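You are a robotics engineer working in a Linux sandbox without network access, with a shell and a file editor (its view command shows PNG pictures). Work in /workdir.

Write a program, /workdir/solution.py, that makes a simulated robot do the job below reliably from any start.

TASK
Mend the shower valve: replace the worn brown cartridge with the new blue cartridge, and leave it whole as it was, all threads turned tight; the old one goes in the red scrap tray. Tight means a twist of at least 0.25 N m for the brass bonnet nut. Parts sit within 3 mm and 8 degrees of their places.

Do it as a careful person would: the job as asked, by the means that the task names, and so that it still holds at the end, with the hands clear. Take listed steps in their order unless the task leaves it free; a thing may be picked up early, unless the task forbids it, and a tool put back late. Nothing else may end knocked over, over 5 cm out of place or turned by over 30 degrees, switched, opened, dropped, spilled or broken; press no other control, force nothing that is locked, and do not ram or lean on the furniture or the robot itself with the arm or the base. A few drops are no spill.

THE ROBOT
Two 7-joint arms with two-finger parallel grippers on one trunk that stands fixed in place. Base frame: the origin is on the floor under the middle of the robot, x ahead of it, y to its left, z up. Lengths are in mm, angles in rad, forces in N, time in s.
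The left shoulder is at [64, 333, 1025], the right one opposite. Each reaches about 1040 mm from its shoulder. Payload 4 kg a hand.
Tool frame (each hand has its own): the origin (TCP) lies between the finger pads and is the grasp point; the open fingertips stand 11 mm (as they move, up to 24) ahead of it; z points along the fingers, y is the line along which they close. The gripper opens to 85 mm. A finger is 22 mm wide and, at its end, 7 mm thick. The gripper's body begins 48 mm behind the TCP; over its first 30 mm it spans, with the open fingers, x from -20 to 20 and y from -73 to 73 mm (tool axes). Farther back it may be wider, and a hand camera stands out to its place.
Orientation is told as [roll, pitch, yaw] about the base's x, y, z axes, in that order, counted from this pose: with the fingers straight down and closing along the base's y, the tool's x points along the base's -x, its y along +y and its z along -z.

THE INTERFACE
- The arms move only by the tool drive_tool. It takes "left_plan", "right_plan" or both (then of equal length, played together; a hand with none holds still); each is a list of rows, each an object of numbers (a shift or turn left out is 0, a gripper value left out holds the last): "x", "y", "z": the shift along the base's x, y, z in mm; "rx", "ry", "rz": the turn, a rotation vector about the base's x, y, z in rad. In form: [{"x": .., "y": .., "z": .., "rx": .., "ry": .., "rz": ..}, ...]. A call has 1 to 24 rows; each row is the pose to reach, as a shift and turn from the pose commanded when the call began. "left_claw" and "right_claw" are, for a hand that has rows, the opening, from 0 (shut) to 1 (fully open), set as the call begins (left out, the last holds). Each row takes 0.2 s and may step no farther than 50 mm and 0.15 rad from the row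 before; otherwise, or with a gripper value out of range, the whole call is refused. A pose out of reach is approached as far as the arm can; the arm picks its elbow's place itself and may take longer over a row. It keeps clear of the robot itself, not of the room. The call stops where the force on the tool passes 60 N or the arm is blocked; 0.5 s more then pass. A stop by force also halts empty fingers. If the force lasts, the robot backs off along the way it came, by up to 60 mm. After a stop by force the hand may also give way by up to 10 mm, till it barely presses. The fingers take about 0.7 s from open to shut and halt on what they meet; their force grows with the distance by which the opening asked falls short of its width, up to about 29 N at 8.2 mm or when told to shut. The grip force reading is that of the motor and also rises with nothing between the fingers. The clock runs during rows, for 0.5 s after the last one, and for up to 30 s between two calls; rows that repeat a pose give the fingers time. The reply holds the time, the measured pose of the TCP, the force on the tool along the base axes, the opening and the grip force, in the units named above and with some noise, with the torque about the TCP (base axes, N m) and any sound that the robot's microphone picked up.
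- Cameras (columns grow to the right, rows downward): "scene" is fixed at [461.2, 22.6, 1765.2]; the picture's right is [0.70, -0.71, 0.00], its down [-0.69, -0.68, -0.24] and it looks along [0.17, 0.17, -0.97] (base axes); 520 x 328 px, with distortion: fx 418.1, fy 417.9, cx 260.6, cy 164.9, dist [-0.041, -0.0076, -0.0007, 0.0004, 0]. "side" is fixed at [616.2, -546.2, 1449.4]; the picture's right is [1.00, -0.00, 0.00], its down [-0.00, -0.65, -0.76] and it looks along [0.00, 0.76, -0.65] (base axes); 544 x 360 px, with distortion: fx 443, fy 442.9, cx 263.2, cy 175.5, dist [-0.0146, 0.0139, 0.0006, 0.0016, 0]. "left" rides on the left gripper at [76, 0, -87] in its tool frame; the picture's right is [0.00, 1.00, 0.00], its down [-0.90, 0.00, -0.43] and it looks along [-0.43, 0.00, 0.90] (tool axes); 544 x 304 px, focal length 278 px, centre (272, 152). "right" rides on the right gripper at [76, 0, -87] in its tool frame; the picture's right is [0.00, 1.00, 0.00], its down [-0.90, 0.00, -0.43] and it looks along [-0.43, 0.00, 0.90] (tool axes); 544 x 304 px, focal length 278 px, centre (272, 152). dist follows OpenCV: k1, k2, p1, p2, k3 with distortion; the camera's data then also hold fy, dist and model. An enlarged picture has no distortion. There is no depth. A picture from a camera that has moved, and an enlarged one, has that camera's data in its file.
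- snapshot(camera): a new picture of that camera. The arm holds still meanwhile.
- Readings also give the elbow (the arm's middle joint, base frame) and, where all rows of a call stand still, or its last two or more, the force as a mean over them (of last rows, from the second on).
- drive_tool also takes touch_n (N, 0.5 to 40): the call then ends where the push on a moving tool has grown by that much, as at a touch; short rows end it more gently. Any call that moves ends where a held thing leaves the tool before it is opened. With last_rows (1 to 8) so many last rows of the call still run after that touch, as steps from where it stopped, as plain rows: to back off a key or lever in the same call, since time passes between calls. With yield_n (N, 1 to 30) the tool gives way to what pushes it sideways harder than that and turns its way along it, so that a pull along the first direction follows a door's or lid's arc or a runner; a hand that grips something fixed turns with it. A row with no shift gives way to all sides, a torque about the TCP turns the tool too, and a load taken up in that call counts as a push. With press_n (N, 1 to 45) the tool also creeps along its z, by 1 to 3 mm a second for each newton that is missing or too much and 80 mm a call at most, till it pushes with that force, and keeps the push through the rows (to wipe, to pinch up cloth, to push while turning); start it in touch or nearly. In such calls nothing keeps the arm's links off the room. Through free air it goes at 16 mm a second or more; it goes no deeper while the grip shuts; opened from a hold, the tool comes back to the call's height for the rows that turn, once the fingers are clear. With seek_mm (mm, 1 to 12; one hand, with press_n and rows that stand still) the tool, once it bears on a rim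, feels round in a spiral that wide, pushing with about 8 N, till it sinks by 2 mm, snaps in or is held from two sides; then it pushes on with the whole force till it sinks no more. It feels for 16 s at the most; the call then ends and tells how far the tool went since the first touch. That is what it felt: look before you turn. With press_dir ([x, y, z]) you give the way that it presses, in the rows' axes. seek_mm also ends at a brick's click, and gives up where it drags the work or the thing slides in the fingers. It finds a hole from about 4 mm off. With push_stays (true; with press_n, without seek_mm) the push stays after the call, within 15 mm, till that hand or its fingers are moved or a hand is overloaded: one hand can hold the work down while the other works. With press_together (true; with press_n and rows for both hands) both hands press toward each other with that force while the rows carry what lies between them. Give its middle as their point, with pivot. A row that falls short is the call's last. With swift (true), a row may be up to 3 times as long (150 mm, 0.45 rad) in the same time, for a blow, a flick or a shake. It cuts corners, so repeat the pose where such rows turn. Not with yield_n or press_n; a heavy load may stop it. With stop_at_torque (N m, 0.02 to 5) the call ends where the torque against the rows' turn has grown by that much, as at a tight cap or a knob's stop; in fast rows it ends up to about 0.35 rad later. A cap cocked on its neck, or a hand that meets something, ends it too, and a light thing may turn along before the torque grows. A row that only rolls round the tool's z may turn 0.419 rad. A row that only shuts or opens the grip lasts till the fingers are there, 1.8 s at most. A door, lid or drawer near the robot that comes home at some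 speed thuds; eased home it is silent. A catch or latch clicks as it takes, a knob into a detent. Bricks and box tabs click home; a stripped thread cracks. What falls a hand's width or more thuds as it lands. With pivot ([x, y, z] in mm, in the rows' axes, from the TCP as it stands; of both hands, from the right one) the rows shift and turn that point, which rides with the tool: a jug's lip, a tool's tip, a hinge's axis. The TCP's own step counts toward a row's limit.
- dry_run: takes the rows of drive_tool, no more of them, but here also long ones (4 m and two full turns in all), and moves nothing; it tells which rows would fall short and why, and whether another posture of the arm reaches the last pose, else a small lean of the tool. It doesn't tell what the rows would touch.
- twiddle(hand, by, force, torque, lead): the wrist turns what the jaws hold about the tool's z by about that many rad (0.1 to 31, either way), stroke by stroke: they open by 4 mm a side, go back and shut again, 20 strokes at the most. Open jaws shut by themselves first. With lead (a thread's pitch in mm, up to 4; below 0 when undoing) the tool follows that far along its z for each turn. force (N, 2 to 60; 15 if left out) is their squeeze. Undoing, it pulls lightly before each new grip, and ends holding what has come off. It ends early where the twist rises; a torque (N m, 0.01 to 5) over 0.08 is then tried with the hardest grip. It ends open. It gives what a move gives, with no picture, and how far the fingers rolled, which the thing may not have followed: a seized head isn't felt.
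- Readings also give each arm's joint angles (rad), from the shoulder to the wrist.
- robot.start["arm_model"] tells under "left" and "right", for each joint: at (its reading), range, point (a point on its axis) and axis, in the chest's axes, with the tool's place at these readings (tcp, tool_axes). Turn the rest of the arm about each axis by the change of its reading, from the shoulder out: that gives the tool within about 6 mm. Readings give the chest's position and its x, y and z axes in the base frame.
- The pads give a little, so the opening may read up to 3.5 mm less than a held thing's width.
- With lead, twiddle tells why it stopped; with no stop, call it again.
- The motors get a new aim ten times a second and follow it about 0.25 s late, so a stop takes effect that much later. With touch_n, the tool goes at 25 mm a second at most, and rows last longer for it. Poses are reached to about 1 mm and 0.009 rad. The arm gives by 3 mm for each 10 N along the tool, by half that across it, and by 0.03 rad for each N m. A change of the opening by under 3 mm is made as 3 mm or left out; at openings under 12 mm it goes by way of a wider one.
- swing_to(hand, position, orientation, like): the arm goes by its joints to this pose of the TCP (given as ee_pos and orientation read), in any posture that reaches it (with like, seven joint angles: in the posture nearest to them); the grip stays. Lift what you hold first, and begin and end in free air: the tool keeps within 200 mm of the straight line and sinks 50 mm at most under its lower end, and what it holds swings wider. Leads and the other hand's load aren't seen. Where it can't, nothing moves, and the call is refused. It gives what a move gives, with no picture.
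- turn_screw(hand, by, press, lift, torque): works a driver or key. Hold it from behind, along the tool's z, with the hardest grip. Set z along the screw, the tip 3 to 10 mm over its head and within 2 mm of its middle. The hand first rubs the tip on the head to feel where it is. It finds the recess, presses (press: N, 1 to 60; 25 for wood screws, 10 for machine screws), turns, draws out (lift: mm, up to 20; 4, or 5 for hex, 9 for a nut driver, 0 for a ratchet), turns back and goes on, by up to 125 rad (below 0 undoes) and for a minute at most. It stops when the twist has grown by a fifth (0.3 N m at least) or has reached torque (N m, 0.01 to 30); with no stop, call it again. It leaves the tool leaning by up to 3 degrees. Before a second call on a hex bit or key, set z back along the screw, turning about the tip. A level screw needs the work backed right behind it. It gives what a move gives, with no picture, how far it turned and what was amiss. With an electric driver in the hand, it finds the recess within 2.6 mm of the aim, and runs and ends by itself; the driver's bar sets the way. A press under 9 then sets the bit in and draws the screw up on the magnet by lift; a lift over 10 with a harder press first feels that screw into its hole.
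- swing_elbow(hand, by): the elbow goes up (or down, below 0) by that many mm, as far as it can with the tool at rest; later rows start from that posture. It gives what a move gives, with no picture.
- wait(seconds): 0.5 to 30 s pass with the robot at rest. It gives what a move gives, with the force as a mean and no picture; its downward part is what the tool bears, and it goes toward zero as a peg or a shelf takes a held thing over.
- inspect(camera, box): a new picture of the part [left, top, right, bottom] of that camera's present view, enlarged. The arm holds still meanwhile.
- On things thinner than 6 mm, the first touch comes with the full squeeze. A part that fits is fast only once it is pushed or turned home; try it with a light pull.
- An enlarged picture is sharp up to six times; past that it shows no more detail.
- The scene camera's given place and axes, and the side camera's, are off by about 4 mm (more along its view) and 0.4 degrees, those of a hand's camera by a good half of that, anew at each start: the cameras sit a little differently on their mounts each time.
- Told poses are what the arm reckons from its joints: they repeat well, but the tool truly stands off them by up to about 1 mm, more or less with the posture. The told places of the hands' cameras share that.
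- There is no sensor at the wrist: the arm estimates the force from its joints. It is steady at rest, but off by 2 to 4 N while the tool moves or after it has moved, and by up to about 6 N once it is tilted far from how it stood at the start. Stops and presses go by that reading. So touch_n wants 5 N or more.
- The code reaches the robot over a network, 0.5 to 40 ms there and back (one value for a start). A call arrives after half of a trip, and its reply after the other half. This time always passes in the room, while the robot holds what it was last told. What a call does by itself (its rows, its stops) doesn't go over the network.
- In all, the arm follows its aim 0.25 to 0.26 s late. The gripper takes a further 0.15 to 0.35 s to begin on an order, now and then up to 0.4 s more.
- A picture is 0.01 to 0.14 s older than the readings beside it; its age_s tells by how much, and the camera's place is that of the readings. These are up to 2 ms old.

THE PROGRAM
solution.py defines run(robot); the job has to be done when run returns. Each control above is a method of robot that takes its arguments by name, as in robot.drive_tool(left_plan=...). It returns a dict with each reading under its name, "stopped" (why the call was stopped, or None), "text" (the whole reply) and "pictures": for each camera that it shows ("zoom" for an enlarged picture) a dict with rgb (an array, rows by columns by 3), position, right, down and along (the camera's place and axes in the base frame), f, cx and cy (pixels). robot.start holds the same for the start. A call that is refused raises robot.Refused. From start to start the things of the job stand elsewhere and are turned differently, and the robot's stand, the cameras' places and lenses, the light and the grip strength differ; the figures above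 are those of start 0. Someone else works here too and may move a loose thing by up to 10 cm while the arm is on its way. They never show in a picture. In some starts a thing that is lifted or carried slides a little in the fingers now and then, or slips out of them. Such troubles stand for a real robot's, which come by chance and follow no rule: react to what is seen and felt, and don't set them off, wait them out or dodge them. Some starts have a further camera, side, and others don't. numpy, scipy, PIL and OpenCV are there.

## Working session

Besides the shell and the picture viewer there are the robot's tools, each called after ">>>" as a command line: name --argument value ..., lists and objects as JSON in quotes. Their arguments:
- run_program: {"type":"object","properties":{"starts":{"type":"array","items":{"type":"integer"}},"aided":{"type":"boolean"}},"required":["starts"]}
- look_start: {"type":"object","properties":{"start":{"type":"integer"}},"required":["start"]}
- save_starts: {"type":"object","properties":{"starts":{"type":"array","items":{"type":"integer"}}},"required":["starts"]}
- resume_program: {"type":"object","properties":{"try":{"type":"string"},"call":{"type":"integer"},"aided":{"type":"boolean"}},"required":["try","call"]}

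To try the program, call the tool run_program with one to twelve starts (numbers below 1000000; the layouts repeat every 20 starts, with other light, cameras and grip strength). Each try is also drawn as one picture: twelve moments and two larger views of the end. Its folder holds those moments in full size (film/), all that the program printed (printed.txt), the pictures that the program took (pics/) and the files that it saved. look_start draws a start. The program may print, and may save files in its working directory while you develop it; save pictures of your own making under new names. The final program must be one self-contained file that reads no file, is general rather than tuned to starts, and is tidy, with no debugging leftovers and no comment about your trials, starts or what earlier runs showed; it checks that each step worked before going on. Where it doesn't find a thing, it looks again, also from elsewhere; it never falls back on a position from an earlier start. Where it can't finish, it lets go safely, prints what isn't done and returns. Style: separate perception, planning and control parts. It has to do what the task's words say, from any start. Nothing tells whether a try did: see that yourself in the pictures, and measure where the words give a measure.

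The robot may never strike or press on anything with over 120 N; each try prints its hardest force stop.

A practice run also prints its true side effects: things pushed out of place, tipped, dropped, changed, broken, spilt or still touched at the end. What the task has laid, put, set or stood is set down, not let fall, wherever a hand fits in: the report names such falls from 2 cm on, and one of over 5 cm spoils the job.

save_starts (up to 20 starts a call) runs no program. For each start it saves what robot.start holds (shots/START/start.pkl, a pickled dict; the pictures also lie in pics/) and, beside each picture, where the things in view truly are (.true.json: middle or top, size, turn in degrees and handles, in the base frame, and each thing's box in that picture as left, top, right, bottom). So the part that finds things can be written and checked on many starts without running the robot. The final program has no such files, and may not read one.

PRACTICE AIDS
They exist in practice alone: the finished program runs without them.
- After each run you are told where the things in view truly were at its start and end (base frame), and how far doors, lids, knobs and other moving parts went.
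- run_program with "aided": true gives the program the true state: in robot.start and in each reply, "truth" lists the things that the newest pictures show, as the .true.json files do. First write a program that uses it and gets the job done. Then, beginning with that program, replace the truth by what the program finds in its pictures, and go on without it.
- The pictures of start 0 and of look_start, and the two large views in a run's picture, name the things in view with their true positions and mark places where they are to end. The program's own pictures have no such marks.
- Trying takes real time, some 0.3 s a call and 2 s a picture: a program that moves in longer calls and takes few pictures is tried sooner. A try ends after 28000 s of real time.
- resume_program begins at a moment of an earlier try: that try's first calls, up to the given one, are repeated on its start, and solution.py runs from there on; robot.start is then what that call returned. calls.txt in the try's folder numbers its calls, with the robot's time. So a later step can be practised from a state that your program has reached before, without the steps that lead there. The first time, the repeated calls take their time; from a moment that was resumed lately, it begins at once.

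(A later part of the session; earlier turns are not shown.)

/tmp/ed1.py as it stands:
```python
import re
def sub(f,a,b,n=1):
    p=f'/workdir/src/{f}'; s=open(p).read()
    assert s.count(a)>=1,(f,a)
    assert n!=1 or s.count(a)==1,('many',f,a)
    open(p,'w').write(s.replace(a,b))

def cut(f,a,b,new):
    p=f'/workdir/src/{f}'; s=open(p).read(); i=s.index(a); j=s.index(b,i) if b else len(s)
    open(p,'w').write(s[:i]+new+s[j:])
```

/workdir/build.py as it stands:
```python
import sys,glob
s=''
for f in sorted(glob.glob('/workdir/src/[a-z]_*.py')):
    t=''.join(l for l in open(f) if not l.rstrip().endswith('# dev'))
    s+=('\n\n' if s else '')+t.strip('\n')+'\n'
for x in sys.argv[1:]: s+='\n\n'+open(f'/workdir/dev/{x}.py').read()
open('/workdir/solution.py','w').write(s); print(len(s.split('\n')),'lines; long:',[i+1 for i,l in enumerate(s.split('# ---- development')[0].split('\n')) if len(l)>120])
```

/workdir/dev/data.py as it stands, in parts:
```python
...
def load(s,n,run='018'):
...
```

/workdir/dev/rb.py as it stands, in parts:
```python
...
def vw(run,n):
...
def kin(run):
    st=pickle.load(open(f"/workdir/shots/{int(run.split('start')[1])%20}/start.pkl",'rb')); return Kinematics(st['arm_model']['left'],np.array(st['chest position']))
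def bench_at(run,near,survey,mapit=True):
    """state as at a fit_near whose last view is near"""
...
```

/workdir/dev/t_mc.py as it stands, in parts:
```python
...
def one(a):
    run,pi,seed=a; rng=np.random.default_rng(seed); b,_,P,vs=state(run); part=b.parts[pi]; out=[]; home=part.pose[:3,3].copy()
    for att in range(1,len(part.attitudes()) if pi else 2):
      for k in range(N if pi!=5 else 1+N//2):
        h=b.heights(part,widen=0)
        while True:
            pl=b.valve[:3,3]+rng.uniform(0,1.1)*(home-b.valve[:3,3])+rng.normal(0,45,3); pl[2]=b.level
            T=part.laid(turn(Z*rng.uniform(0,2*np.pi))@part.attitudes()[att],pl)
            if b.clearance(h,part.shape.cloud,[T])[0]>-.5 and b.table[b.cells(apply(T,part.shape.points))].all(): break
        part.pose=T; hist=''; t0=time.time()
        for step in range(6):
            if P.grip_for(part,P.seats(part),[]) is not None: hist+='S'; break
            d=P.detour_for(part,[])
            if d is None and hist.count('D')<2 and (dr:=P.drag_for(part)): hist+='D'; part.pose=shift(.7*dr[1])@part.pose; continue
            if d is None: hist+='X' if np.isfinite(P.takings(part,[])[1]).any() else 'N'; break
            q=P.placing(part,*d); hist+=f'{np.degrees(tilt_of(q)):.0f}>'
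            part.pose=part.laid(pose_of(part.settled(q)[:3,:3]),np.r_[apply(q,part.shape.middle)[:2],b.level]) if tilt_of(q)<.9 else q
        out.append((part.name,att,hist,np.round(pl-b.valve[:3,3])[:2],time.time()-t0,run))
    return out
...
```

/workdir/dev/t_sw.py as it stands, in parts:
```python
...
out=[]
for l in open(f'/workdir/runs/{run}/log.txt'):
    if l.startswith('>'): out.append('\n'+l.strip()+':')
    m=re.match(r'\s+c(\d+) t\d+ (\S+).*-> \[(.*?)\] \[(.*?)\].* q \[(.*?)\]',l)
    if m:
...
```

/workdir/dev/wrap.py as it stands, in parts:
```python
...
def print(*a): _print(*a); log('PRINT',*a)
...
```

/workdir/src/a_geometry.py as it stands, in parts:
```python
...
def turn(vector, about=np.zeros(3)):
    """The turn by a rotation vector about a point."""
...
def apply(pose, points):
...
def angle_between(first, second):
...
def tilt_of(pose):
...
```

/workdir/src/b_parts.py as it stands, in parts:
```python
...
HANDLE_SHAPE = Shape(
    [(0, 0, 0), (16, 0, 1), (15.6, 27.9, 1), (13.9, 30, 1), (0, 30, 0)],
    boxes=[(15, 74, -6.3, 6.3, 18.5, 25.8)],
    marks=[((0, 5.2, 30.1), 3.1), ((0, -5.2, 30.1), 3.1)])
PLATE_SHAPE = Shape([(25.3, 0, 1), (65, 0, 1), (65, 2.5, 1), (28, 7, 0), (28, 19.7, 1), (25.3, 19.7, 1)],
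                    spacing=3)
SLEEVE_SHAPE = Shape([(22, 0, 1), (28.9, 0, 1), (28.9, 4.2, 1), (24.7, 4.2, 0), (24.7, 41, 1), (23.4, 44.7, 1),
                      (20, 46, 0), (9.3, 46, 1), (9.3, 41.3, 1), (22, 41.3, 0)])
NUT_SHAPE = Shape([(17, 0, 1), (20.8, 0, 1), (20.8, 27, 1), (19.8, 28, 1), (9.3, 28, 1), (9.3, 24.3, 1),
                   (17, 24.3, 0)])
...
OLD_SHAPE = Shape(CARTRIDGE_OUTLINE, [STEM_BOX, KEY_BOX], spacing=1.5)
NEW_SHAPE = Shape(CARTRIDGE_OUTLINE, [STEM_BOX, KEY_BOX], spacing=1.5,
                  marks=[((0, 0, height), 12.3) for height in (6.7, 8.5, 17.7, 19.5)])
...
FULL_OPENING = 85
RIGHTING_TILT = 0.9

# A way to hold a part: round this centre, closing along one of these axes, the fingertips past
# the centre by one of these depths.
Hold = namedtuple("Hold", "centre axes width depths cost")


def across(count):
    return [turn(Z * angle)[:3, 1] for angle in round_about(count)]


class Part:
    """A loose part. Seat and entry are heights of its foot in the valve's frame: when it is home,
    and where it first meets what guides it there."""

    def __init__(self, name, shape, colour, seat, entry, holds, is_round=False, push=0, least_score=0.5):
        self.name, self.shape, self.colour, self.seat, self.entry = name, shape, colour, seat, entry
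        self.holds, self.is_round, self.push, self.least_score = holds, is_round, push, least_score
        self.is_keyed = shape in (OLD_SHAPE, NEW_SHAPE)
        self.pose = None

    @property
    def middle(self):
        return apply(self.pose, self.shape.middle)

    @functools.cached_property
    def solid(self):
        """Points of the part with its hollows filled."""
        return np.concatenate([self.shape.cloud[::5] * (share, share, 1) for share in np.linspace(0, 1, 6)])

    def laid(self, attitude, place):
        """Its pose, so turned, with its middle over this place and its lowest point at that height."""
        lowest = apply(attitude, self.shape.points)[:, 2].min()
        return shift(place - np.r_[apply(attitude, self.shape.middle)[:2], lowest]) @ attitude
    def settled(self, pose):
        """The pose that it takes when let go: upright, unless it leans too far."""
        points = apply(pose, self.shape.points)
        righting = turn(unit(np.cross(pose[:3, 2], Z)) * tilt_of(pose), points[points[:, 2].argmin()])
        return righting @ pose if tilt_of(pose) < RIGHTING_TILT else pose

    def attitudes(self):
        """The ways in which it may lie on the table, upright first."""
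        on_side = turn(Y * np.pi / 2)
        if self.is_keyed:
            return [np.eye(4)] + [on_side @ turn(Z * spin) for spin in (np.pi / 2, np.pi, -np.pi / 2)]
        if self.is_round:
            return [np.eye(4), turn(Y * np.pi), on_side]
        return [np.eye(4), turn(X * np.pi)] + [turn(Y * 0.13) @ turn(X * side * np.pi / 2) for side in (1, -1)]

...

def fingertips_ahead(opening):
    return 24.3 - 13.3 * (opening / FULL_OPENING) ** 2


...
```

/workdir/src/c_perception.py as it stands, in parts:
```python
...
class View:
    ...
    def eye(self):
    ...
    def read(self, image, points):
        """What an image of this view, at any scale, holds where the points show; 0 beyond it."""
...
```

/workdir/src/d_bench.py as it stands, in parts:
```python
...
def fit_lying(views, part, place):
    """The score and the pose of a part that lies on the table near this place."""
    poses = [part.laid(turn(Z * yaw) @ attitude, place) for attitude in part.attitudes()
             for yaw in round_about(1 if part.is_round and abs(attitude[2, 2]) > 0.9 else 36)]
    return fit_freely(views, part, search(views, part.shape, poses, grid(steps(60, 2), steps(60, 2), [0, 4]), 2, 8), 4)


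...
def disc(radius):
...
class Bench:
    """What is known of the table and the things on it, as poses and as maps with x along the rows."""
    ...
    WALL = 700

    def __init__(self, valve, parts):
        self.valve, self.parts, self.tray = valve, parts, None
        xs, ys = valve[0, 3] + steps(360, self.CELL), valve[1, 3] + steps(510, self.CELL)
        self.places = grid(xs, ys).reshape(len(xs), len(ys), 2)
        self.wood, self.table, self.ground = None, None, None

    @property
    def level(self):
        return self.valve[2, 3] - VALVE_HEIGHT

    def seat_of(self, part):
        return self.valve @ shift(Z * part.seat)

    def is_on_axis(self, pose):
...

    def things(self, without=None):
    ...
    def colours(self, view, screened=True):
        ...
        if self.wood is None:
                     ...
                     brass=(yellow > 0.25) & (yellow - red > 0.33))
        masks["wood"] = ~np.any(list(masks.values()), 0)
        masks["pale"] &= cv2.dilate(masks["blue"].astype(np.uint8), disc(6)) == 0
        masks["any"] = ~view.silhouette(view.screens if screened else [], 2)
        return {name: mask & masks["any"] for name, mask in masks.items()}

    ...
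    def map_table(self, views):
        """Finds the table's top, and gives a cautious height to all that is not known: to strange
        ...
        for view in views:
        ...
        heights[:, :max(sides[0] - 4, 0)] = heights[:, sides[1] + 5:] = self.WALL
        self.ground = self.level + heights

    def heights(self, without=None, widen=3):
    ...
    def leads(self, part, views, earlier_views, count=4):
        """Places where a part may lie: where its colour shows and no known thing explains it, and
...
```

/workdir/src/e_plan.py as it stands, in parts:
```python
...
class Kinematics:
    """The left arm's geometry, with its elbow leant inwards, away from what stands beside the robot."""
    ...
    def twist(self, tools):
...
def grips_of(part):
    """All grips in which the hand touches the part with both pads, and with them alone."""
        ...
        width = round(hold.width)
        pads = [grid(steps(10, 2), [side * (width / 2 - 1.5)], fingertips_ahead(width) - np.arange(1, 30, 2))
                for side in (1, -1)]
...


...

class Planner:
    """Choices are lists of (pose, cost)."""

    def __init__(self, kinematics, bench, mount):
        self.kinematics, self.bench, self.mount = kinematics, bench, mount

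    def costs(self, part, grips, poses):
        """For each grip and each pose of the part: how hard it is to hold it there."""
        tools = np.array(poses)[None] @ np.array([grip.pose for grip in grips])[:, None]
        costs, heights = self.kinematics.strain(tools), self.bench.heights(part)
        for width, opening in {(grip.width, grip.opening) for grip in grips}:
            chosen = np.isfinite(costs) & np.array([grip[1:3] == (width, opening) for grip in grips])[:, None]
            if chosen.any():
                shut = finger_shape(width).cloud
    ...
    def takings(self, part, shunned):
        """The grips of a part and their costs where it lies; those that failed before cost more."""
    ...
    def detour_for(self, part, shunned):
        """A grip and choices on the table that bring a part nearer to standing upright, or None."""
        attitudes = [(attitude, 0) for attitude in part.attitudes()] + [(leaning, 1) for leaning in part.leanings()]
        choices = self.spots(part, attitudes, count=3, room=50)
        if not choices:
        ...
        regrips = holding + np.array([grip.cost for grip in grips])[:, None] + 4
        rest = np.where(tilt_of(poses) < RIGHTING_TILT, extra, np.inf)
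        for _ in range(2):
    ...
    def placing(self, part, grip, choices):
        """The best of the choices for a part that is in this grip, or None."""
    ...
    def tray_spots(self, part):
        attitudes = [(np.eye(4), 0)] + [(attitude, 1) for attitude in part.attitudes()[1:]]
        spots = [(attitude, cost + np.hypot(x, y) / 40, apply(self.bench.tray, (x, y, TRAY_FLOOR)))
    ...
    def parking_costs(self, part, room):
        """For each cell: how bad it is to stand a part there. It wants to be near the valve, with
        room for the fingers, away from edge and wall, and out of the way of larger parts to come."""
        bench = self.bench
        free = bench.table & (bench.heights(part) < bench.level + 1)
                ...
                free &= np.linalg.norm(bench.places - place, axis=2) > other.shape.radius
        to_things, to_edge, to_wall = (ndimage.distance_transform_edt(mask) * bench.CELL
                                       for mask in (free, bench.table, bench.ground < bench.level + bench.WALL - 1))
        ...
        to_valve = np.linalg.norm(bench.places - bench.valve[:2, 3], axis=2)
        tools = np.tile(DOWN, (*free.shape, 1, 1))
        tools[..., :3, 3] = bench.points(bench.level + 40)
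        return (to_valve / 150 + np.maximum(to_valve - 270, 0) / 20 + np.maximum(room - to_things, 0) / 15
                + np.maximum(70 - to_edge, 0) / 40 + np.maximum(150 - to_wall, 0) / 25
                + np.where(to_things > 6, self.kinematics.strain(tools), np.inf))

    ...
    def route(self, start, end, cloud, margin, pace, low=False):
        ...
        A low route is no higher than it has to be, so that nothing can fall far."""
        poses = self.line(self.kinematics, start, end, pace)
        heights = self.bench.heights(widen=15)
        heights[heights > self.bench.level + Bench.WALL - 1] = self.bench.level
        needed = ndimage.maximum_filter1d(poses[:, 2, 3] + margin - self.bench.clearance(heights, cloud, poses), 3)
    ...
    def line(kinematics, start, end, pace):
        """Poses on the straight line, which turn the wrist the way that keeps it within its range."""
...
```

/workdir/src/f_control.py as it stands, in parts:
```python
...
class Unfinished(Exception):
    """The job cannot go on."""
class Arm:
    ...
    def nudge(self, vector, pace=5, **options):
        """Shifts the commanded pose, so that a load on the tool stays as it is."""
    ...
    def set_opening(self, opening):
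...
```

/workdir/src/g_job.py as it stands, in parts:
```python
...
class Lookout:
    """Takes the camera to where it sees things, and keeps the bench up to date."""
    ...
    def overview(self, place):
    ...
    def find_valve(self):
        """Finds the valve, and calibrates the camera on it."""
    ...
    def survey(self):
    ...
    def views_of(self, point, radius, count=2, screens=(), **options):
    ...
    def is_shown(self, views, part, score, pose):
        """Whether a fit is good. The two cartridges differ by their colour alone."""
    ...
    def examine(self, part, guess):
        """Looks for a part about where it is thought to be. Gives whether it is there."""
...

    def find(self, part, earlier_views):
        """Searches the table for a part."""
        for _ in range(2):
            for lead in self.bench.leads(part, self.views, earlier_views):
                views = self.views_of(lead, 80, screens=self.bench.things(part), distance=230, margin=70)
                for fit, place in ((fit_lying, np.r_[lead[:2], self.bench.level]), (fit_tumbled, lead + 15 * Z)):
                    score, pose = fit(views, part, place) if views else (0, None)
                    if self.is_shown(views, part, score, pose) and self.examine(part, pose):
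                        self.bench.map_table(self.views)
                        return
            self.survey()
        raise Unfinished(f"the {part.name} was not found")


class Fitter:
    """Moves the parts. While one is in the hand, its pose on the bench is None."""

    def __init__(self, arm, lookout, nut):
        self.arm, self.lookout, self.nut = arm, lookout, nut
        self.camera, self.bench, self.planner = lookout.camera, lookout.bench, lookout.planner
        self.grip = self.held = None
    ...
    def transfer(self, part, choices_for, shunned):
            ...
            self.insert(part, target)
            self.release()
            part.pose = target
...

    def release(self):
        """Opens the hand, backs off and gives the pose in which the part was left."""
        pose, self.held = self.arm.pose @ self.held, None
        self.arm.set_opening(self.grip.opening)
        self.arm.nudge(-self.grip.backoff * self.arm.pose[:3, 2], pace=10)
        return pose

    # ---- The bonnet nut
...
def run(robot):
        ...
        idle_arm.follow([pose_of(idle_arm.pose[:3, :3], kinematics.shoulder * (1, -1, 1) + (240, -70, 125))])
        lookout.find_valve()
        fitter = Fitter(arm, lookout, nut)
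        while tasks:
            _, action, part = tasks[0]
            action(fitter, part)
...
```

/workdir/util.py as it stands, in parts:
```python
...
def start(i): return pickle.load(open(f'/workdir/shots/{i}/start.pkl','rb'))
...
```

View /workdir/tmp/s.jpg

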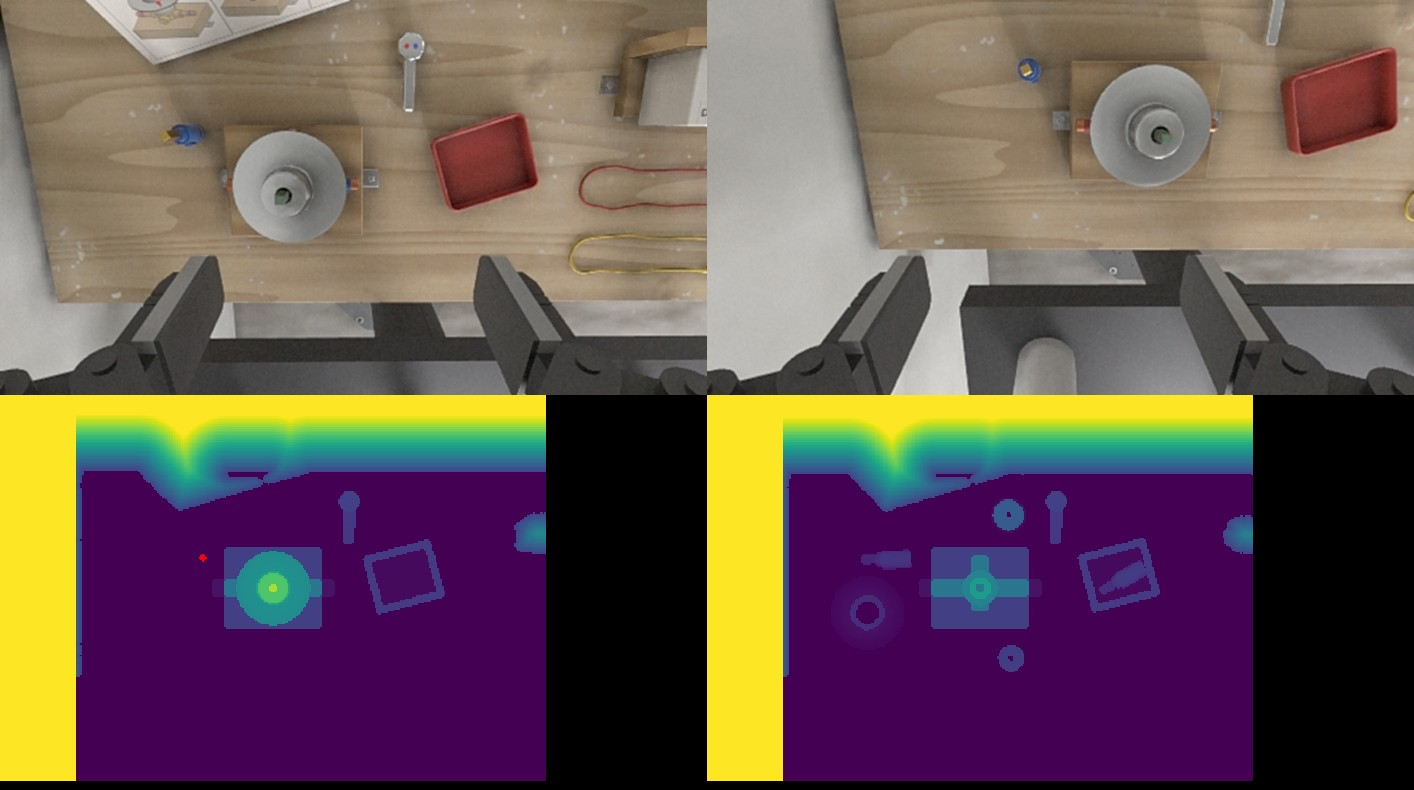

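```bash
cd /workdir; cp -r src /workdir/tmp/src_028; cat > /tmp/e.py <<'EOF'
exec(open('/tmp/ed1.py').read())
# ---- parts
sub('b_parts.py','RIGHTING_TILT = 0.9\n','')
cut('b_parts.py','# A way to hold a part','def across','''# A way to hold a part: round this centre, closing along one of these axes, the fingertips past
# the centre by one of these depths. Each pad has to meet the part within the bite.
Hold = namedtuple("Hold", "centre axes width depths cost bite", defaults=[1.5])


''')
cut('b_parts.py','class Part:','    @property\n    def middle','''class Part:
    """A loose part. Seat and entry are heights of its foot in the valve's frame: when it is home,
    and where it first meets what guides it there. Attitudes are the ways in which it may lie on
    the table, upright first; from the leanings it settles upright when it is let go."""

    def __init__(self, name, shape, colour, seat, entry, holds, attitudes, leanings=(), is_round=False, push=0,
                 least_score=0.5):
        self.name, self.shape, self.colour, self.seat, self.entry = name, shape, colour, seat, entry
        self.holds, self.attitudes, self.leanings = holds, [np.eye(4), *attitudes], leanings
        self.is_round, self.is_keyed = is_round, shape in (OLD_SHAPE, NEW_SHAPE)
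        self.push, self.least_score = push, least_score
        self.righting_tilt = max(map(tilt_of, leanings), default=0.2) + 0.1
        self.pose = None

''')
sub('b_parts.py','if tilt_of(pose) < RIGHTING_TILT else pose','if tilt_of(pose) < self.righting_tilt else pose')
cut('b_parts.py','\n    def attitudes(self):','def fingertips_ahead','''

def make_handle():
    holds = [Hold((0, 0, 15), [Y, -Y], 32, (11, 6), 0), Hold((0, 0, 15), across(12), 32, (11, 6), 0.6),
             Hold((0, 0, 15), [Z, -Z], 30, (8, 3), 1)]
    holds += [Hold((x, 0, 22.2), [side, -side], width, (10, 3, -2, -8), 1 + x / 60)
              for x in (32, 48, 62) for side, width in ((Y, 12.6), (Z, 7.3))]
    attitudes = [turn(X * np.pi)] + [turn(Y * 0.13) @ turn(X * side * np.pi / 2) for side in (1, -1)]
    leanings = [turn(apply(turn(Z * bearing), -Y) * tilt)
                for bearing, tilt in ((0, 0.55), (0, 0.85), (0.8, 0.6), (-0.8, 0.6), (1.57, 0.45), (-1.57, 0.45))]
    return Part("handle", HANDLE_SHAPE, "pale", 47.7, 70, holds, attitudes, leanings)


def make_plate():
    """Face down, it can be held only with one finger in its hole and one on its rim."""
    holds = [Hold((0, 0, 15), across(12), 56, (5.5, 3), 0)]
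    holds += [Hold(42 * axis + 1.2 * Z, [axis, -axis], 46, (10,), 3, bite=5) for axis in across(12)]
    leanings = [turn(Y * tilt) for tilt in (0.4, 1.1, 1.3)]
    return Part("trim plate", PLATE_SHAPE, "pale", 4, 46, holds, [turn(Y * np.pi)], leanings, is_round=True)


def make_parts():
    """From the outside in, and the new cartridge last."""
    on_side = turn(Y * np.pi / 2)
    cup = dict(attitudes=[turn(Y * np.pi), on_side], leanings=[turn(Y * 0.4)], is_round=True)
    sleeve_holds = [Hold((0, 0, 26), across(12), 49.4, (12, 6, 1), 0), Hold((0, 0, 2), across(12), 57.8, (10, 5), 1.5),
                    Hold((0, 0, 23), [Z, -Z], 46, (3, -8), 1.5)]
    nut_holds = [Hold((0, 0, 15), across(12), 41.6, (10, 5, 1), 0), Hold((0, 0, 14), [Z, -Z], 28, (3, -8), 1.5)]
    cartridge = dict(seat=-16, entry=17.3, holds=[Hold((0, 0, 70), across(4), 8.6, (10, 7, 4), 0)],
                     attitudes=[on_side @ turn(Z * spin) for spin in (np.pi / 2, np.pi, -np.pi / 2)])
    cartridge["holds"] += [Hold((0, 0, height), across(24), 24.2, (8, 3), 2) for height in (13, 34)]
    return [make_handle(), make_plate(),
            Part("sleeve", SLEEVE_SHAPE, "pale", 0, 36, sleeve_holds, **cup),
            Part("bonnet nut", NUT_SHAPE, "brass", 8, 17.5, nut_holds, **cup),
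            Part("old cartridge", OLD_SHAPE, "pale", least_score=0.38, **cartridge),
            Part("new cartridge", NEW_SHAPE, "blue", least_score=0.45, push=40, **cartridge)]


''')
sub('d_bench.py','part.attitudes()','part.attitudes')
sub('e_plan.py','''        attitudes = [(attitude, 0) for attitude in part.attitudes()] + [(leaning, 1) for leaning in part.leanings()]
''','''        attitudes = [(attitude, 0) for attitude in part.attitudes]
        attitudes += [(leaning, 0.5 + tilt_of(leaning)) for leaning in part.leanings]
''')
sub('e_plan.py','part.attitudes()[1:]','part.attitudes[1:]')
sub('e_plan.py','tilt_of(poses) < RIGHTING_TILT','tilt_of(poses) < part.righting_tilt')
sub('e_plan.py','[side * (width / 2 - 1.5)], fingertips','[side * (width / 2 - hold.bite)], fingertips')
# ---- map
sub('d_bench.py','''        masks["wood"] = ~np.any(list(masks.values()), 0)
        masks["pale"] &= cv2.dilate(masks["blue"].astype(np.uint8), disc(6)) == 0
''','''        not_near_blue = cv2.dilate(masks["blue"].astype(np.uint8), disc(6)) == 0
        masks["wood"] = ~np.any(list(masks.values()), 0) & not_near_blue
        masks["pale"] &= not_near_blue
''')
sub('d_bench.py','        self.wood, self.table, self.ground = None, None, None','        self.wood = self.table = self.ground = self.front = self.wall = None')
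sub('d_bench.py','''        self.ground = self.level + heights
''','''        self.ground, (self.front, self.wall) = self.level + heights, self.places[front, sides[1]]
''')
# ---- wall
sub('e_plan.py','''class Planner:
    """Choices are lists of (pose, cost)."""

    def __init__(self, kinematics, bench, mount):
        self.kinematics, self.bench, self.mount = kinematics, bench, mount
''','''class Planner:
    """Choices are lists of (pose, cost)."""

    def __init__(self, kinematics, bench, mount):
        self.kinematics, self.bench, self.mount = kinematics, bench, mount

    def room_to_wall(self, tools):
        """How much nearer the wrist may come to the wall on the left."""
        return self.bench.wall - 60 - (tools[..., 1, 3] - self.kinematics.hand * tools[..., 1, 2])

    def strain(self, tools):
        return np.where(self.room_to_wall(tools) > 0, self.kinematics.strain(tools), np.inf)
''')
s=open('/workdir/src/e_plan.py').read(); i=s.index('    def costs(self')
s=s[:i]+s[i:].replace('self.kinematics.strain(','self.strain('); open('/workdir/src/e_plan.py','w').write(s)
sub('e_plan.py','''        poses = self.line(self.kinematics, start, end, pace)
''','''        poses = self.line(self.kinematics, start, end, pace)
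        poses[:, 1, 3] += np.minimum(self.room_to_wall(poses), 0)
''')
# ---- parking
sub('e_plan.py','''        room for the fingers, away from edge and wall, and out of the way of larger parts to come."""''','''        room for the fingers, away from edge and wall, and out of the way of larger parts to come.
        Its way there should not lead to the front, where it would roll off the table if it fell."""''')
cut('e_plan.py','        to_things, to_edge, to_wall = (','        tools = np.tile','''        to_things, to_edge = (ndimage.distance_transform_edt(mask) * bench.CELL - part.shape.radius
                              for mask in (free, bench.table))
        to_valve = np.linalg.norm(bench.places - bench.valve[:2, 3], axis=2)
        to_front, to_wall = bench.places[..., 0] - bench.front, bench.wall - bench.places[..., 1]
''')
sub('e_plan.py','''                + np.maximum(70 - to_edge, 0) / 40 + np.maximum(150 - to_wall, 0) / 25
                + np.where(''','''                + np.maximum(50 - to_edge, 0) / 40 + np.maximum(135 - to_wall, 0) / 25
                + np.maximum(200 - to_front, 0) / 45 + np.where(''')
# ---- job
cut('g_job.py','    def find(self, part, earlier_views):','class Fitter','''    def find(self, part, earlier_views):
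        """Searches the table for a part: in the last survey, then in one from farther back."""
        if not self.follow_leads(part, self.views, earlier_views):
            views = self.overview(self.bench.valve[:3, 3] + 110 * X)
            self.bench.map_table(self.views + views)
            if not self.follow_leads(part, views, views):
                raise Unfinished(f"the {part.name} was not found")

    def follow_leads(self, part, wide_views, earlier_views):
        for lead in self.bench.leads(part, wide_views, earlier_views):
            views = self.views_of(lead, 80, screens=self.bench.things(part), distance=230, margin=70)
            for fit, place in ((fit_lying, np.r_[lead[:2], self.bench.level]), (fit_tumbled, lead + 15 * Z)):
                score, pose = fit(views, part, place) if views else (0, None)
                if self.is_shown(views, part, score, pose) and self.examine(part, pose):
                    self.bench.map_table(self.views + wide_views)
                    return True
        return False


''')
sub('g_job.py','''        lookout.find_valve()
''','''        lookout.find_valve()
        lookout.survey()
        lookout.find(new, lookout.views)
''')
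sub('g_job.py','''    def release(self):
        """Opens the hand, backs off and gives the pose in which the part was left."""
        pose, self.held = self.arm.pose @ self.held, None
        self.arm.set_opening(self.grip.opening)
        self.arm.nudge(-self.grip.backoff * self.arm.pose[:3, 2], pace=10)
        return pose
''','''    def release(self, part):
        """Opens the hand and backs off, out of the way of a part that is to tip over. Gives the pose
        in which the part was left."""
        pose, self.held = self.arm.pose @ self.held, None
        room = part.shape.radius * 1.5 * (1 < tilt_of(pose) < part.righting_tilt)
        self.arm.set_opening(self.grip.opening)
        self.arm.nudge(-(self.grip.backoff + room) * self.arm.pose[:3, 2], pace=10)
        return pose
''')
sub('g_job.py','self.release()','self.release(part)',n=0)
EOF
python3 /tmp/e.py; python3 build.py; cd dev; sed -i 's/attitudes()/attitudes/g; s/tilt_of(q)<.9/tilt_of(q)<part.righting_tilt/' t_mc.py; cat > t_x.py <<'EOF'
from rb import *
p=make_parts()[1]; t0=time.time(); G_=grips_of(p); print(len(G_),time.time()-t0)
import collections
print(collections.Counter((g.width,g.opening,round(float(np.degrees(angle_between(g.pose[:3,2],Z))))) for g in G_))
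for run,n,sv in (('028_start28',50,(44,45)),('028_start33',63,(57,58)),('026_start37',30,(25,26))):
    sv=[k for k in range(n,0,-1) if vw(run,k).focus<300][:2]
    b,part,P,vs=bench_at(run,n,sv); t0=time.time()
    d=P.detour_for(part,[])
    if d is None: print(run,None,np.isfinite(P.takings(part,[])[1]).sum()); continue
    q=P.placing(part,*d); a,c=part.pose@d[0].pose,q@d[0].pose
    print(run,part.pose[:3,3],'take z',a[:3,2],'x',a[:3,0],'put',q[:3,3],round(tilt_of(q),2),'z',c[:3,2],'x',c[:3,0],P.strain(np.array([a,c])),f'{time.time()-t0:.1f}s')
EOF
python3 t_x.py
```

```text
1705 lines; long: []
600 0.3760223388671875
Counter({(56, 78, 165): 48, (56, 64, 165): 48, (46, 68, 165): 48, (46, 54, 165): 48, (46, 68, 45): 48, (46, 68, 30): 48, (46, 54, 30): 48, (46, 68, 15): 48, (46, 54, 15): 48, (56, 78, 180): 24, (56, 64, 180): 24, (56, 78, 150): 24, (46, 68, 180): 24, (46, 54, 180): 24, (46, 68, 0): 24, (46, 54, 0): 24})
028_start28 [621.74 319.64 758.86] take z [-0.01  0.   -1.  ] x [ 0.5   0.87 -0.  ] put [560.91 334.11 759.61] 3.14 z [ 0. -0. -1.] x [1. 0. 0.] [0.03 0.03] 2.7s
028_start33 [555.43 -65.26 758.4 ] take z [-0.  0. -1.] x [ 0.5  -0.87 -0.  ] put [ 498.14 -114.65  758.88] 3.14 z [ 0.  0. -1.] x [0.87 0.5  0.  ] [0.04 0.05] 2.9s
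026_start37 [629.41 353.16 759.45] take z [-0.   -0.01 -1.  ] x [ 0.    1.   -0.01] put [538.22 334.16 759.95] 3.14 z [ 0. -0. -1.] x [ 0.87 -0.5   0.  ] [0.07 0.09] 2.6s
```

```bash
cd /workdir/dev; time python3 t_mc.py 5 1; cat > t_x.py <<'EOF'
from rb import *
for run,n in (('028_start28',50),('028_start33',63),('026_start37',30)):
    sv=[k for k in range(n,0,-1) if vw(run,k).focus<300][:2]
    b,part,P,vs=bench_at(run,n,sv)
    for k in range(2):
        d=P.detour_for(part,[]); q=P.placing(part,*d); a,c=part.pose@d[0].pose,q@d[0].pose; part.pose=q
    print(run,'take z',a[:3,2],'x',a[:3,0],'put',q[:3,3],round(tilt_of(q),2),'z',c[:3,2],'x',c[:3,0],P.strain(np.array([a,c])),P.kinematics.twist(np.array([a,c])))
EOF
python3 t_x.py
```

```text
trim plate 1 180>74>S 180>74>S 74>S 74>S 180>74>S 180>74>S 74>S 74>S 180>74>S 74>S 180>74>S 180>74>S 74>S 180>74>S 180>74>S 74>S 74>S 74>S 74>S 180>74>S | t 6
028_start28 take z [-0.35  0.61 -0.71] x [-0.35  0.61  0.71] put [556.17 325.89 802.54] 1.3 z [ 0.44  0.75 -0.49] x [-0.25 -0.43 -0.87] [1.24 1.29] [-2.22  0.49]
028_start33 take z [-0.   -0.71 -0.71] x [-0.   -0.71  0.71] put [ 498.14 -105.16  801.81] 1.3 z [ 0.   -0.87 -0.49] x [-0.    0.49 -0.87] [1.26 1.29] [ 2.29 -0.48]
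026_start37 take z [ 0.35  0.61 -0.71] x [0.35 0.61 0.71] put [538.22 324.67 802.88] 1.3 z [ 0.    0.87 -0.49] x [-0.   -0.49 -0.87] [1.19 1.32] [-2.02  0.86]
real	0m39.615s
user	1m13.701s
sys	0m1.201s
```

```bash
cd /workdir/dev; cat > mkresume.py <<'EOF'
# python3 mkresume.py RUN NEARVIEW "action:index ..."   -> dev/resume.py
from rb import *
run,n,todo=sys.argv[1],int(sys.argv[2]),sys.argv[3]
b,part,P,vs=bench_at(run,n,[k for k in range(n,0,-1) if vw(run,k).focus<300][:2])
st=pickle.load(open(f"/workdir/shots/{int(run.split('start')[1])%20}/start.pkl",'rb'))
J=lambda x: x.tolist() if isinstance(x,np.ndarray) else {k:J(v) for k,v in x.items()} if isinstance(x,dict) else x
S=dict(model=J(st['arm_model']['left']),chest=J(np.array(st['chest position'])),error=J(vw(run,n).d['error']),valve=J(b.valve),poses=[J(p.pose) for p in b.parts])
open('/workdir/dev/resume.py','w').write(f'''# ---- development: go on from a saved state
_ST={S!r}
def _run(robot):
    robot.start=dict(robot.drive_tool(left_plan=[dict(x=0)])); robot.start['pictures']=robot.snapshot(camera='left')['pictures']
    arm=Arm(robot,'left'); parts=make_parts(); lookout=Lookout(arm,Kinematics(_ST['model'],np.array(_ST['chest'])),parts)
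    lookout.camera.error=np.array(_ST['error']); lookout.bench=Bench(np.array(_ST['valve']),parts)
    for p,q in zip(parts,_ST['poses']): p.pose=None if q is None else np.array(q)
    lookout.planner=Planner(lookout.kinematics,lookout.bench,lookout.camera.mount)
    arm.nudge(np.array([0,0,max(1000-arm.pose[2,3],0)]),pace=30); lookout.survey()
    if parts[5].pose is None: lookout.find(parts[5],lookout.views)
    f=Fitter(arm,lookout,parts[3])
    for a in {todo.split()!r}: getattr(f,a.split(':')[0])(parts[int(a.split(':')[1])])
    print('done')
''')
L=open(f'/workdir/runs/{run}/log.txt').read(); i=L.index(f'{n}] s'); print(re.findall(r' c(\d+) t',L[:i])[-1])
EOF
python3 mkresume.py 028_start28 50 "park:1"; cd ..; python3 build.py wrap resume
```

```text
145
1793 lines; long: []
```

>>> resume_program --try "runs/028_start28" --call 145 --aided true

```text
start 28: the program ran to its end; ended at 604 s after 171 calls; force stops 0; side effects: none; picture: runs/029_start28/film.png
truly, at the start (base frame, mm): new blue cartridge middle [748.0, 127.0, 783.0], turned 91.0 degrees; chrome sleeve middle [645.0, 110.0, 833.0], turned -90.0 degrees; round trim plate middle [645.0, 110.0, 824.0], turned -90.0 degrees; lever handle middle [615.0, 110.0, 872.0], turned -90.0 degrees; shower scrap top [604.0, -102.0, 744.0], turned -113.0 degrees; red scrap tray middle [604.0, -102.0, 754.0], turned -113.0 degrees; yellow patch cord middle [535.0, -361.0, 743.0]
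truly, at the end (base frame, mm): 
With the trim plate: the fingers did not close on it as they should.
With the trim plate: the fingers did not close on it as they should.
With the trim plate: the fingers did not close on it as they should.
With the trim plate: the fingers did not close on it as they should.
With the trim plate: the fingers did not close on it as they should.
With the trim plate: the fingers did not close on it as they should.
With the trim plate: the fingers did not close on it as they should.
With the trim plate: the fingers did not close on it as they should.
With the trim plate: the fingers did not close on it as they should.
CRASH                                                                                                  ~^^^^^^^^^^^^^
  File "solution.py", line 1414, in move
    raise Unfinished(f"the {part.name} could not be brought to its place")
<run_path>.Unfinished: the trim plate could not be brought to its place
```

```bash
cd /workdir; d=$(ls -d runs/* | tail -1); echo $d; grep -v "^      c\|tray" $d/log.txt | cut -c1-200; grep "^      c" $d/log.txt | grep -i "stopped\|heard" | sed 's/ q \[[^]]*\]//' | cut -c1-200
```

```text
runs/029_start28
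> find c7 t314 new cartridge
  = leads [750 127 755]
  = fit_lying new cartridge v[3, 4] s0.57 [745.8 125.7 738.5] yaw 1.5 tilt 0.5 | err [-0.8 -1.1 -1.5] yaw 1 T.tilt 0 3.6s
  = fit_near new cartridge v[5, 6] s0.58 [745.4 126.0 740.1] yaw 0.3 tilt 0.2 | err [-0.8 -1.0 0.1] yaw -1 T.tilt 0 1.2s
> move c15 t329 trim plate
  = grip None 0.4s
  = detour w46 z[-0.00 0.00 1.00] y[-0.87 -0.50 -0.00] at[36 21 -9] cost3.0 2.0s
  = fit_slid trim plate v[9] s0.80 [621.9 319.3 758.9] yaw 179.9 tilt 179.4 | err [-0.2 -0.7 -1.0] yaw -126 T.tilt 180 0.2s
PRINT With the trim plate: the fingers did not close on it as they should.
> free_hand c23 t346 trim plate
  = fit_near trim plate v[10, 11] s0.86 [623.2 318.3 759.1] yaw 179.9 tilt 179.7 | err [-0.8 -0.6 -0.8] yaw -126 T.tilt 180 0.4s
  = grip None 0.0s
  = detour w46 z[-0.00 0.00 1.00] y[-1.00 -0.00 -0.00] at[42 0 -9] cost3.0 1.8s
  = fit_slid trim plate v[14] s0.80 [623.4 318.2 759.1] yaw 179.8 tilt 179.7 | err [-0.6 -0.7 -0.8] yaw -126 T.tilt 180 0.1s
PRINT With the trim plate: the fingers did not close on it as they should.
> free_hand c37 t370 trim plate
  = fit_near trim plate v[15, 16] s0.85 [625.7 318.5 759.2] yaw 179.8 tilt 179.7 | err [-0.4 -0.5 -0.7] yaw -126 T.tilt 180 0.4s
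  = grip None 0.1s
  = detour w46 z[-0.00 0.00 1.00] y[-0.50 -0.87 0.00] at[-21 -36 -9] cost3.0 2.1s
  = fit_slid trim plate v[19] s0.83 [625.6 318.4 759.2] yaw 179.7 tilt 179.7 | err [-0.4 -0.6 -0.7] yaw -126 T.tilt 180 0.2s
PRINT With the trim plate: the fingers did not close on it as they should.
> free_hand c51 t394 trim plate
  = fit_near trim plate v[20, 21] s0.89 [624.1 319.5 759.3] yaw 179.7 tilt 179.8 | err [-0.8 -0.4 -0.5] yaw -126 T.tilt 180 0.4s
  = grip None 0.1s
  = detour w46 z[0.00 0.00 1.00] y[-0.87 0.50 -0.00] at[36 -21 -9] cost3.0 2.2s
  = fit_slid trim plate v[24] s0.87 [623.8 319.5 759.3] yaw 179.6 tilt 179.8 | err [-1.2 -0.5 -0.5] yaw -126 T.tilt 180 0.2s
PRINT With the trim plate: the fingers did not close on it as they should.
> free_hand c66 t421 trim plate
  = fit_near trim plate v[25, 26] s0.85 [624.7 321.1 759.3] yaw 179.6 tilt 179.6 | err [-0.2 -1.0 -0.6] yaw -128 T.tilt 180 0.4s
  = grip None 0.1s
  = detour w46 z[-0.00 0.00 1.00] y[-0.00 -1.00 -0.00] at[0 42 -9] cost3.0 2.2s
  = fit_slid trim plate v[29] s0.80 [624.8 321.1 759.3] yaw 179.7 tilt 179.6 | err [-0.2 -0.9 -0.6] yaw -128 T.tilt 180 0.2s
PRINT With the trim plate: the fingers did not close on it as they should.
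> free_hand c82 t448 trim plate
  = fit_near trim plate v[30, 31] s0.85 [626.0 318.7 759.2] yaw 179.7 tilt 179.8 | err [0.0 -0.2 -0.6] yaw -129 T.tilt 180 0.4s
  = grip None 0.1s
  = detour w46 z[-0.00 -0.00 1.00] y[0.87 -0.50 -0.00] at[-36 21 -9] cost3.0 2.1s
  = fit_slid trim plate v[34] s0.83 [626.1 318.6 759.2] yaw 179.7 tilt 179.8 | err [0.1 -0.4 -0.6] yaw -129 T.tilt 180 0.2s
PRINT With the trim plate: the fingers did not close on it as they should.
> free_hand c96 t473 trim plate
  = fit_near trim plate v[35, 36] s0.88 [624.8 316.6 759.3] yaw 179.7 tilt 179.9 | err [-0.2 -1.4 -0.6] yaw -130 T.tilt 180 0.5s
  = grip None 0.1s
  = detour w46 z[0.00 0.00 1.00] y[0.50 -0.87 -0.00] at[-21 36 -9] cost3.0 2.1s
  = fit_slid trim plate v[39] s0.85 [624.7 316.8 759.3] yaw 179.7 tilt 179.9 | err [-0.3 -1.2 -0.6] yaw -130 T.tilt 180 0.2s
PRINT With the trim plate: the fingers did not close on it as they should.
> free_hand c110 t496 trim plate
  = fit_near trim plate v[40, 41] s0.87 [625.1 314.2 759.2] yaw 179.7 tilt 179.9 | err [0.1 -0.8 -0.6] yaw -131 T.tilt 180 0.4s
  = grip None 0.1s
  = detour w46 z[-0.00 -0.00 1.00] y[-0.50 0.87 0.00] at[-21 36 -9] cost3.0 2.2s
  = fit_slid trim plate v[44] s0.81 [625.1 314.5 759.2] yaw 179.7 tilt 179.9 | err [0.1 -0.5 -0.6] yaw -131 T.tilt 180 0.2s
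PRINT With the trim plate: the fingers did not close on it as they should.
> free_hand c125 t523 trim plate
  = fit_near trim plate v[45, 46] s0.86 [625.4 312.7 759.2] yaw 179.7 tilt 179.4 | err [-0.5 -0.3 -0.7] yaw -131 T.tilt 180 0.5s
  = grip None 0.1s
  = detour w46 z[0.00 -0.00 1.00] y[1.00 0.00 0.00] at[42 0 -9] cost3.0 2.2s
  = fit_slid trim plate v[49] s0.90 [625.2 312.4 759.2] yaw 179.8 tilt 179.4 | err [-0.7 -0.6 -0.7] yaw -131 T.tilt 180 0.2s
PRINT With the trim plate: the fingers did not close on it as they should.
> free_hand c142 t553 trim plate
  = fit_near trim plate v[50, 51] s0.87 [627.7 313.2 759.4] yaw 179.9 tilt 179.4 | err [-0.2 -0.8 -0.4] yaw -132 T.tilt 180 0.5s
  = grip None 0.1s
  = detour w46 z[0.13 -0.22 0.97] y[-0.87 -0.50 -0.00] at[35 23 -9] cost3.0 2.4s
  = fit_slid trim plate v[54] s0.78 [627.7 313.3 759.4] yaw 179.8 tilt 179.4 | err [-0.2 -0.7 -0.4] yaw -132 T.tilt 180 0.2s
> lift c157 t579 trim plate
  = fit_held trim plate v[55] s0.46 [628.4 312.7 798.2] yaw 179.9 tilt 178.5 | err [-1.4 0.8 0.4] yaw -132 T.tilt 179 | held [-0.7 42.5 8.9] d [-0.2 0.5 -0.7] [-0.5 0.8 0.2] Td [-0.0 2.2 -0.4] 2.6s
  = placing ('[555 295 760]', 90, 180)
> carry c159 t582 trim plate
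  = fit_held trim plate v[56] s0.59 [554.1 295.1 773.8] yaw 89.9 tilt 179.8 | err [1.1 0.1 -0.1] yaw -132 T.tilt 179 | held [-0.9 42.7 8.9] d [-0.1 0.2 -0.1] [0.1 -0.1 0.1] Td [-1.1 0.8 0.1] 2.5s
> set_down c161 t588 trim plate
  = fit_near trim plate v[57, 58] s0.83 [554.4 294.6 759.1] yaw 89.9 tilt 179.9 | err [0.4 -1.4 -0.8] yaw -132 T.tilt 180 0.4s
Traceback (most recent call last):
  File "solution.py", line 1775, in run
    try: _run(Spy(robot))
         ~~~~^^^^^^^^^^^^
  File "solution.py", line 1791, in _run
    for a in ['park:1']: getattr(f,a.split(':')[0])(parts[int(a.split(':')[1])])
                         ~~~~~~~~~~~~~~~~~~~~~~~~~~^^^^^^^^^^^^^^^^^^^^^^^^^^^^^
  File "solution.py", line 1381, in park
    self.move(part, self.planner.spots, self.on_table)
    ~~~~~~~~~^^^^^^^^^^^^^^^^^^^^^^^^^^^^^^^^^^^^^^^^^
  File "solution.py", line 1747, in f
    log(f"> {name} c{_S['n']} t{_S['clock']:.0f}",*[x.name for x in a if isinstance(x,Part)]); return g(self,*a,**k)
                                                                                                      ~^^^^^^^^^^^^^
  File "solution.py", line 1414, in move
    raise Unfinished(f"the {part.name} could not be brought to its place")
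<run_path>.Unfinished: the trim plate could not be brought to its place

END 171 604.1
      c164 t594 [0.0 0.0 -12.0]x7 touch_n=6 -> [579.1 332.0 768.9] [0.00 -0.27 2.62] F [-0 -1 2] T 0.09 w 41.6 39.1 stopped in row 3 (left hand): the force on the tool changed by as much as was asked;
```

```bash
cd /workdir; grep "claw=0 " runs/029_start28/log.txt | grep -o " w [0-9.]*" | tr '\n' ' '; sed -i 's/Hold(42 \* axis + 1.2 \* Z, \[axis, -axis\], 46, (10,), 3, bite=5)/Hold(41.5 * axis + 1.2 * Z, [axis, -axis], 45, (10,), 3, bite=5)/' src/b_parts.py; cd dev; python3 t_x.py | cut -c1-150; cd ..; python3 build.py wrap resume; cat > dev/last.sh <<'EOF'
d=$(ls -d /workdir/runs/* | tail -1); echo $d; grep -v "^      c\|tray\|grip None\|fit_slid" $d/log.txt | cut -c1-${1:-170} | sed 's/ yaw [-0-9.]*//g'; grep "^      c" $d/log.txt | grep -i "stopped\|heard" | sed 's/ q \[[^]]*\]//; s/the force on the tool changed.*/touch/' | cut -c1-200
EOF
```

```text
 w 40.8  w 40.8  w 40.8  w 40.8  w 41.2  w 41.2  w 41.2  w 41.2  w 41.2  w 41.6 028_start28 take z [-0.35  0.61 -0.71] x [-0.35  0.61  0.71] put [556.17 325.89 802.54] 1.3 z [ 0.44  0.75 -0.49] x [-0.25 -0.43 -0.87] [1.24 1.29] [-
028_start33 take z [-0.35 -0.61 -0.71] x [ 0.35  0.61 -0.71] put [ 489.92 -119.4   801.81] 1.3 z [ 0.75  0.44 -0.49] x [0.43 0.25 0.87] [1.  1.5] [-0.
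026_start37 take z [-0.    0.71 -0.71] x [-0.    0.71  0.71] put [533.48 325.94 802.88] 1.3 z [ 0.44  0.75 -0.49] x [-0.25 -0.43 -0.87] [1.21 1.31] [-
1793 lines; long: []
```

>>> resume_program --try "runs/028_start28" --call 145 --aided true

```text
start 28: the program ran to its end; ended at 456 s after 77 calls; force stops 0; side effects: none; picture: runs/030_start28/film.png
truly, at the start (base frame, mm): new blue cartridge middle [748.0, 127.0, 783.0], turned 91.0 degrees; chrome sleeve middle [645.0, 110.0, 833.0], turned -90.0 degrees; round trim plate middle [645.0, 110.0, 824.0], turned -90.0 degrees; lever handle middle [615.0, 110.0, 872.0], turned -90.0 degrees; shower scrap top [604.0, -102.0, 744.0], turned -113.0 degrees; red scrap tray middle [604.0, -102.0, 754.0], turned -113.0 degrees; yellow patch cord middle [535.0, -361.0, 743.0]
truly, at the end (base frame, mm): new blue cartridge middle [748.0, 127.0, 783.0], turned 91.0 degrees; chrome sleeve middle [645.0, 111.0, 833.0], turned -90.0 degrees; round trim plate middle [529.0, 296.0, 750.0], turned -158.0 degrees; lever handle middle [711.0, 309.0, 750.0], turned -134.0 degrees; worn brown cartridge middle [643.0, 110.0, 837.0], turned -90.0 degrees; shower scrap top [604.0, -102.0, 744.0], turned -113.0 degrees; valve leaflet middle [912.0, 201.0, 873.0], turned -87.0 degrees; red scrap tray middle [604.0, -102.0, 754.0], turned -113.0 degrees
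With the trim plate: it is no longer between the fingers.
done
```

```bash
bash /workdir/dev/last.sh | head -60
```

```text
/workdir/runs/030_start28
> find c7 t314 new cartridge
  = leads [750 127 755]
  = fit_lying new cartridge v[3, 4] s0.57 [745.7 125.8 738.4] tilt 0.3 | err [-0.8 -1.2 -1.6] T.tilt 0 4.5s
  = fit_near new cartridge v[5, 6] s0.58 [745.4 126.1 740.0] tilt 0.3 | err [-0.7 -1.0 0.0] T.tilt 0 1.5s
> move c15 t330 trim plate
  = detour w45 z[-0.00 0.00 1.00] y[-0.87 -0.50 -0.00] at[36 21 -9] cost3.0 2.2s
> lift c23 t347 trim plate
  = fit_held trim plate v[10] s0.60 [622.7 319.6 785.1] tilt 178.5 | err [-1.1 -0.2 0.3] T.tilt 180 | held [0.2 42.2 9.3] d [0.2 0.7 -0.7] [-0.6 1.7 -
  = placing ('[555 295 760]', 90, 180)
> carry c25 t349 trim plate
  = fit_held trim plate v[11] s0.67 [554.8 294.0 773.2] tilt 178.8 | err [-0.3 -0.9 -0.7] T.tilt 178 | held [0.2 42.7 9.9] d [-0.0 0.5 0.6] [-0.1 -1.1 0
> set_down c27 t356 trim plate
  = fit_near trim plate v[12, 13] s0.84 [554.8 294.6 759.1] tilt 179.6 | err [-0.2 -0.4 -0.7] T.tilt 180 0.5s
  = detour w45 z[0.71 0.00 0.71] y[0.00 1.00 0.00] at[-7 42 -6] cost3.0 2.4s
> lift c45 t390 trim plate
PRINT With the trim plate: it is no longer between the fingers.
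> free_hand c46 t392 trim plate
  = fit_near trim plate v[17, 18] s0.82 [554.9 294.3 759.0] tilt 179.9 | err [-0.1 -0.7 -0.9] T.tilt 180 0.5s
  = detour w45 z[0.71 0.00 0.71] y[0.00 1.00 0.00] at[-7 42 -6] cost3.0 2.2s
> lift c63 t426 trim plate
  = fit_held trim plate v[22] s0.83 [554.3 294.0 773.7] tilt 179.2 | err [0.2 -0.9 -0.1] T.tilt 180 | held [1.2 -42.1 10.2] d [-0.1 -0.6 -0.4] [0.9 0.5 
  = placing ('[556 326 803]', 60, 74)
> carry c65 t428 trim plate
  = fit_held trim plate v[23] s0.68 [556.8 325.3 816.7] tilt 73.9 | err [-0.6 -0.4 -0.6] T.tilt 74 | held [1.0 -42.5 10.5] d [-0.2 -0.4 0.3] [-0.3 -0.1 -
> set_down c68 t437 trim plate
  = fit_near trim plate v[24, 25] s0.85 [529.2 295.5 740.0] tilt 0.2 | err [0.2 -0.5 -0.1] T.tilt 0 0.5s
PRINT done
END 77 456.3
      c30 t362 [0.0 0.0 -12.0]x7 touch_n=6 -> [576.5 332.7 769.8] [-0.01 -0.01 2.61] F [1 0 3] T -0.05 w 40.8 39.4 stopped in row 3 (left hand): touch
      c71 t443 [0.0 0.0 -12.0]x7 touch_n=6 -> [513.8 340.6 808.0] [0.01 -1.06 1.04] F [-1 0 3] T 0.0 w 42.8 39.3 stopped in row 3 (left hand): touch
```

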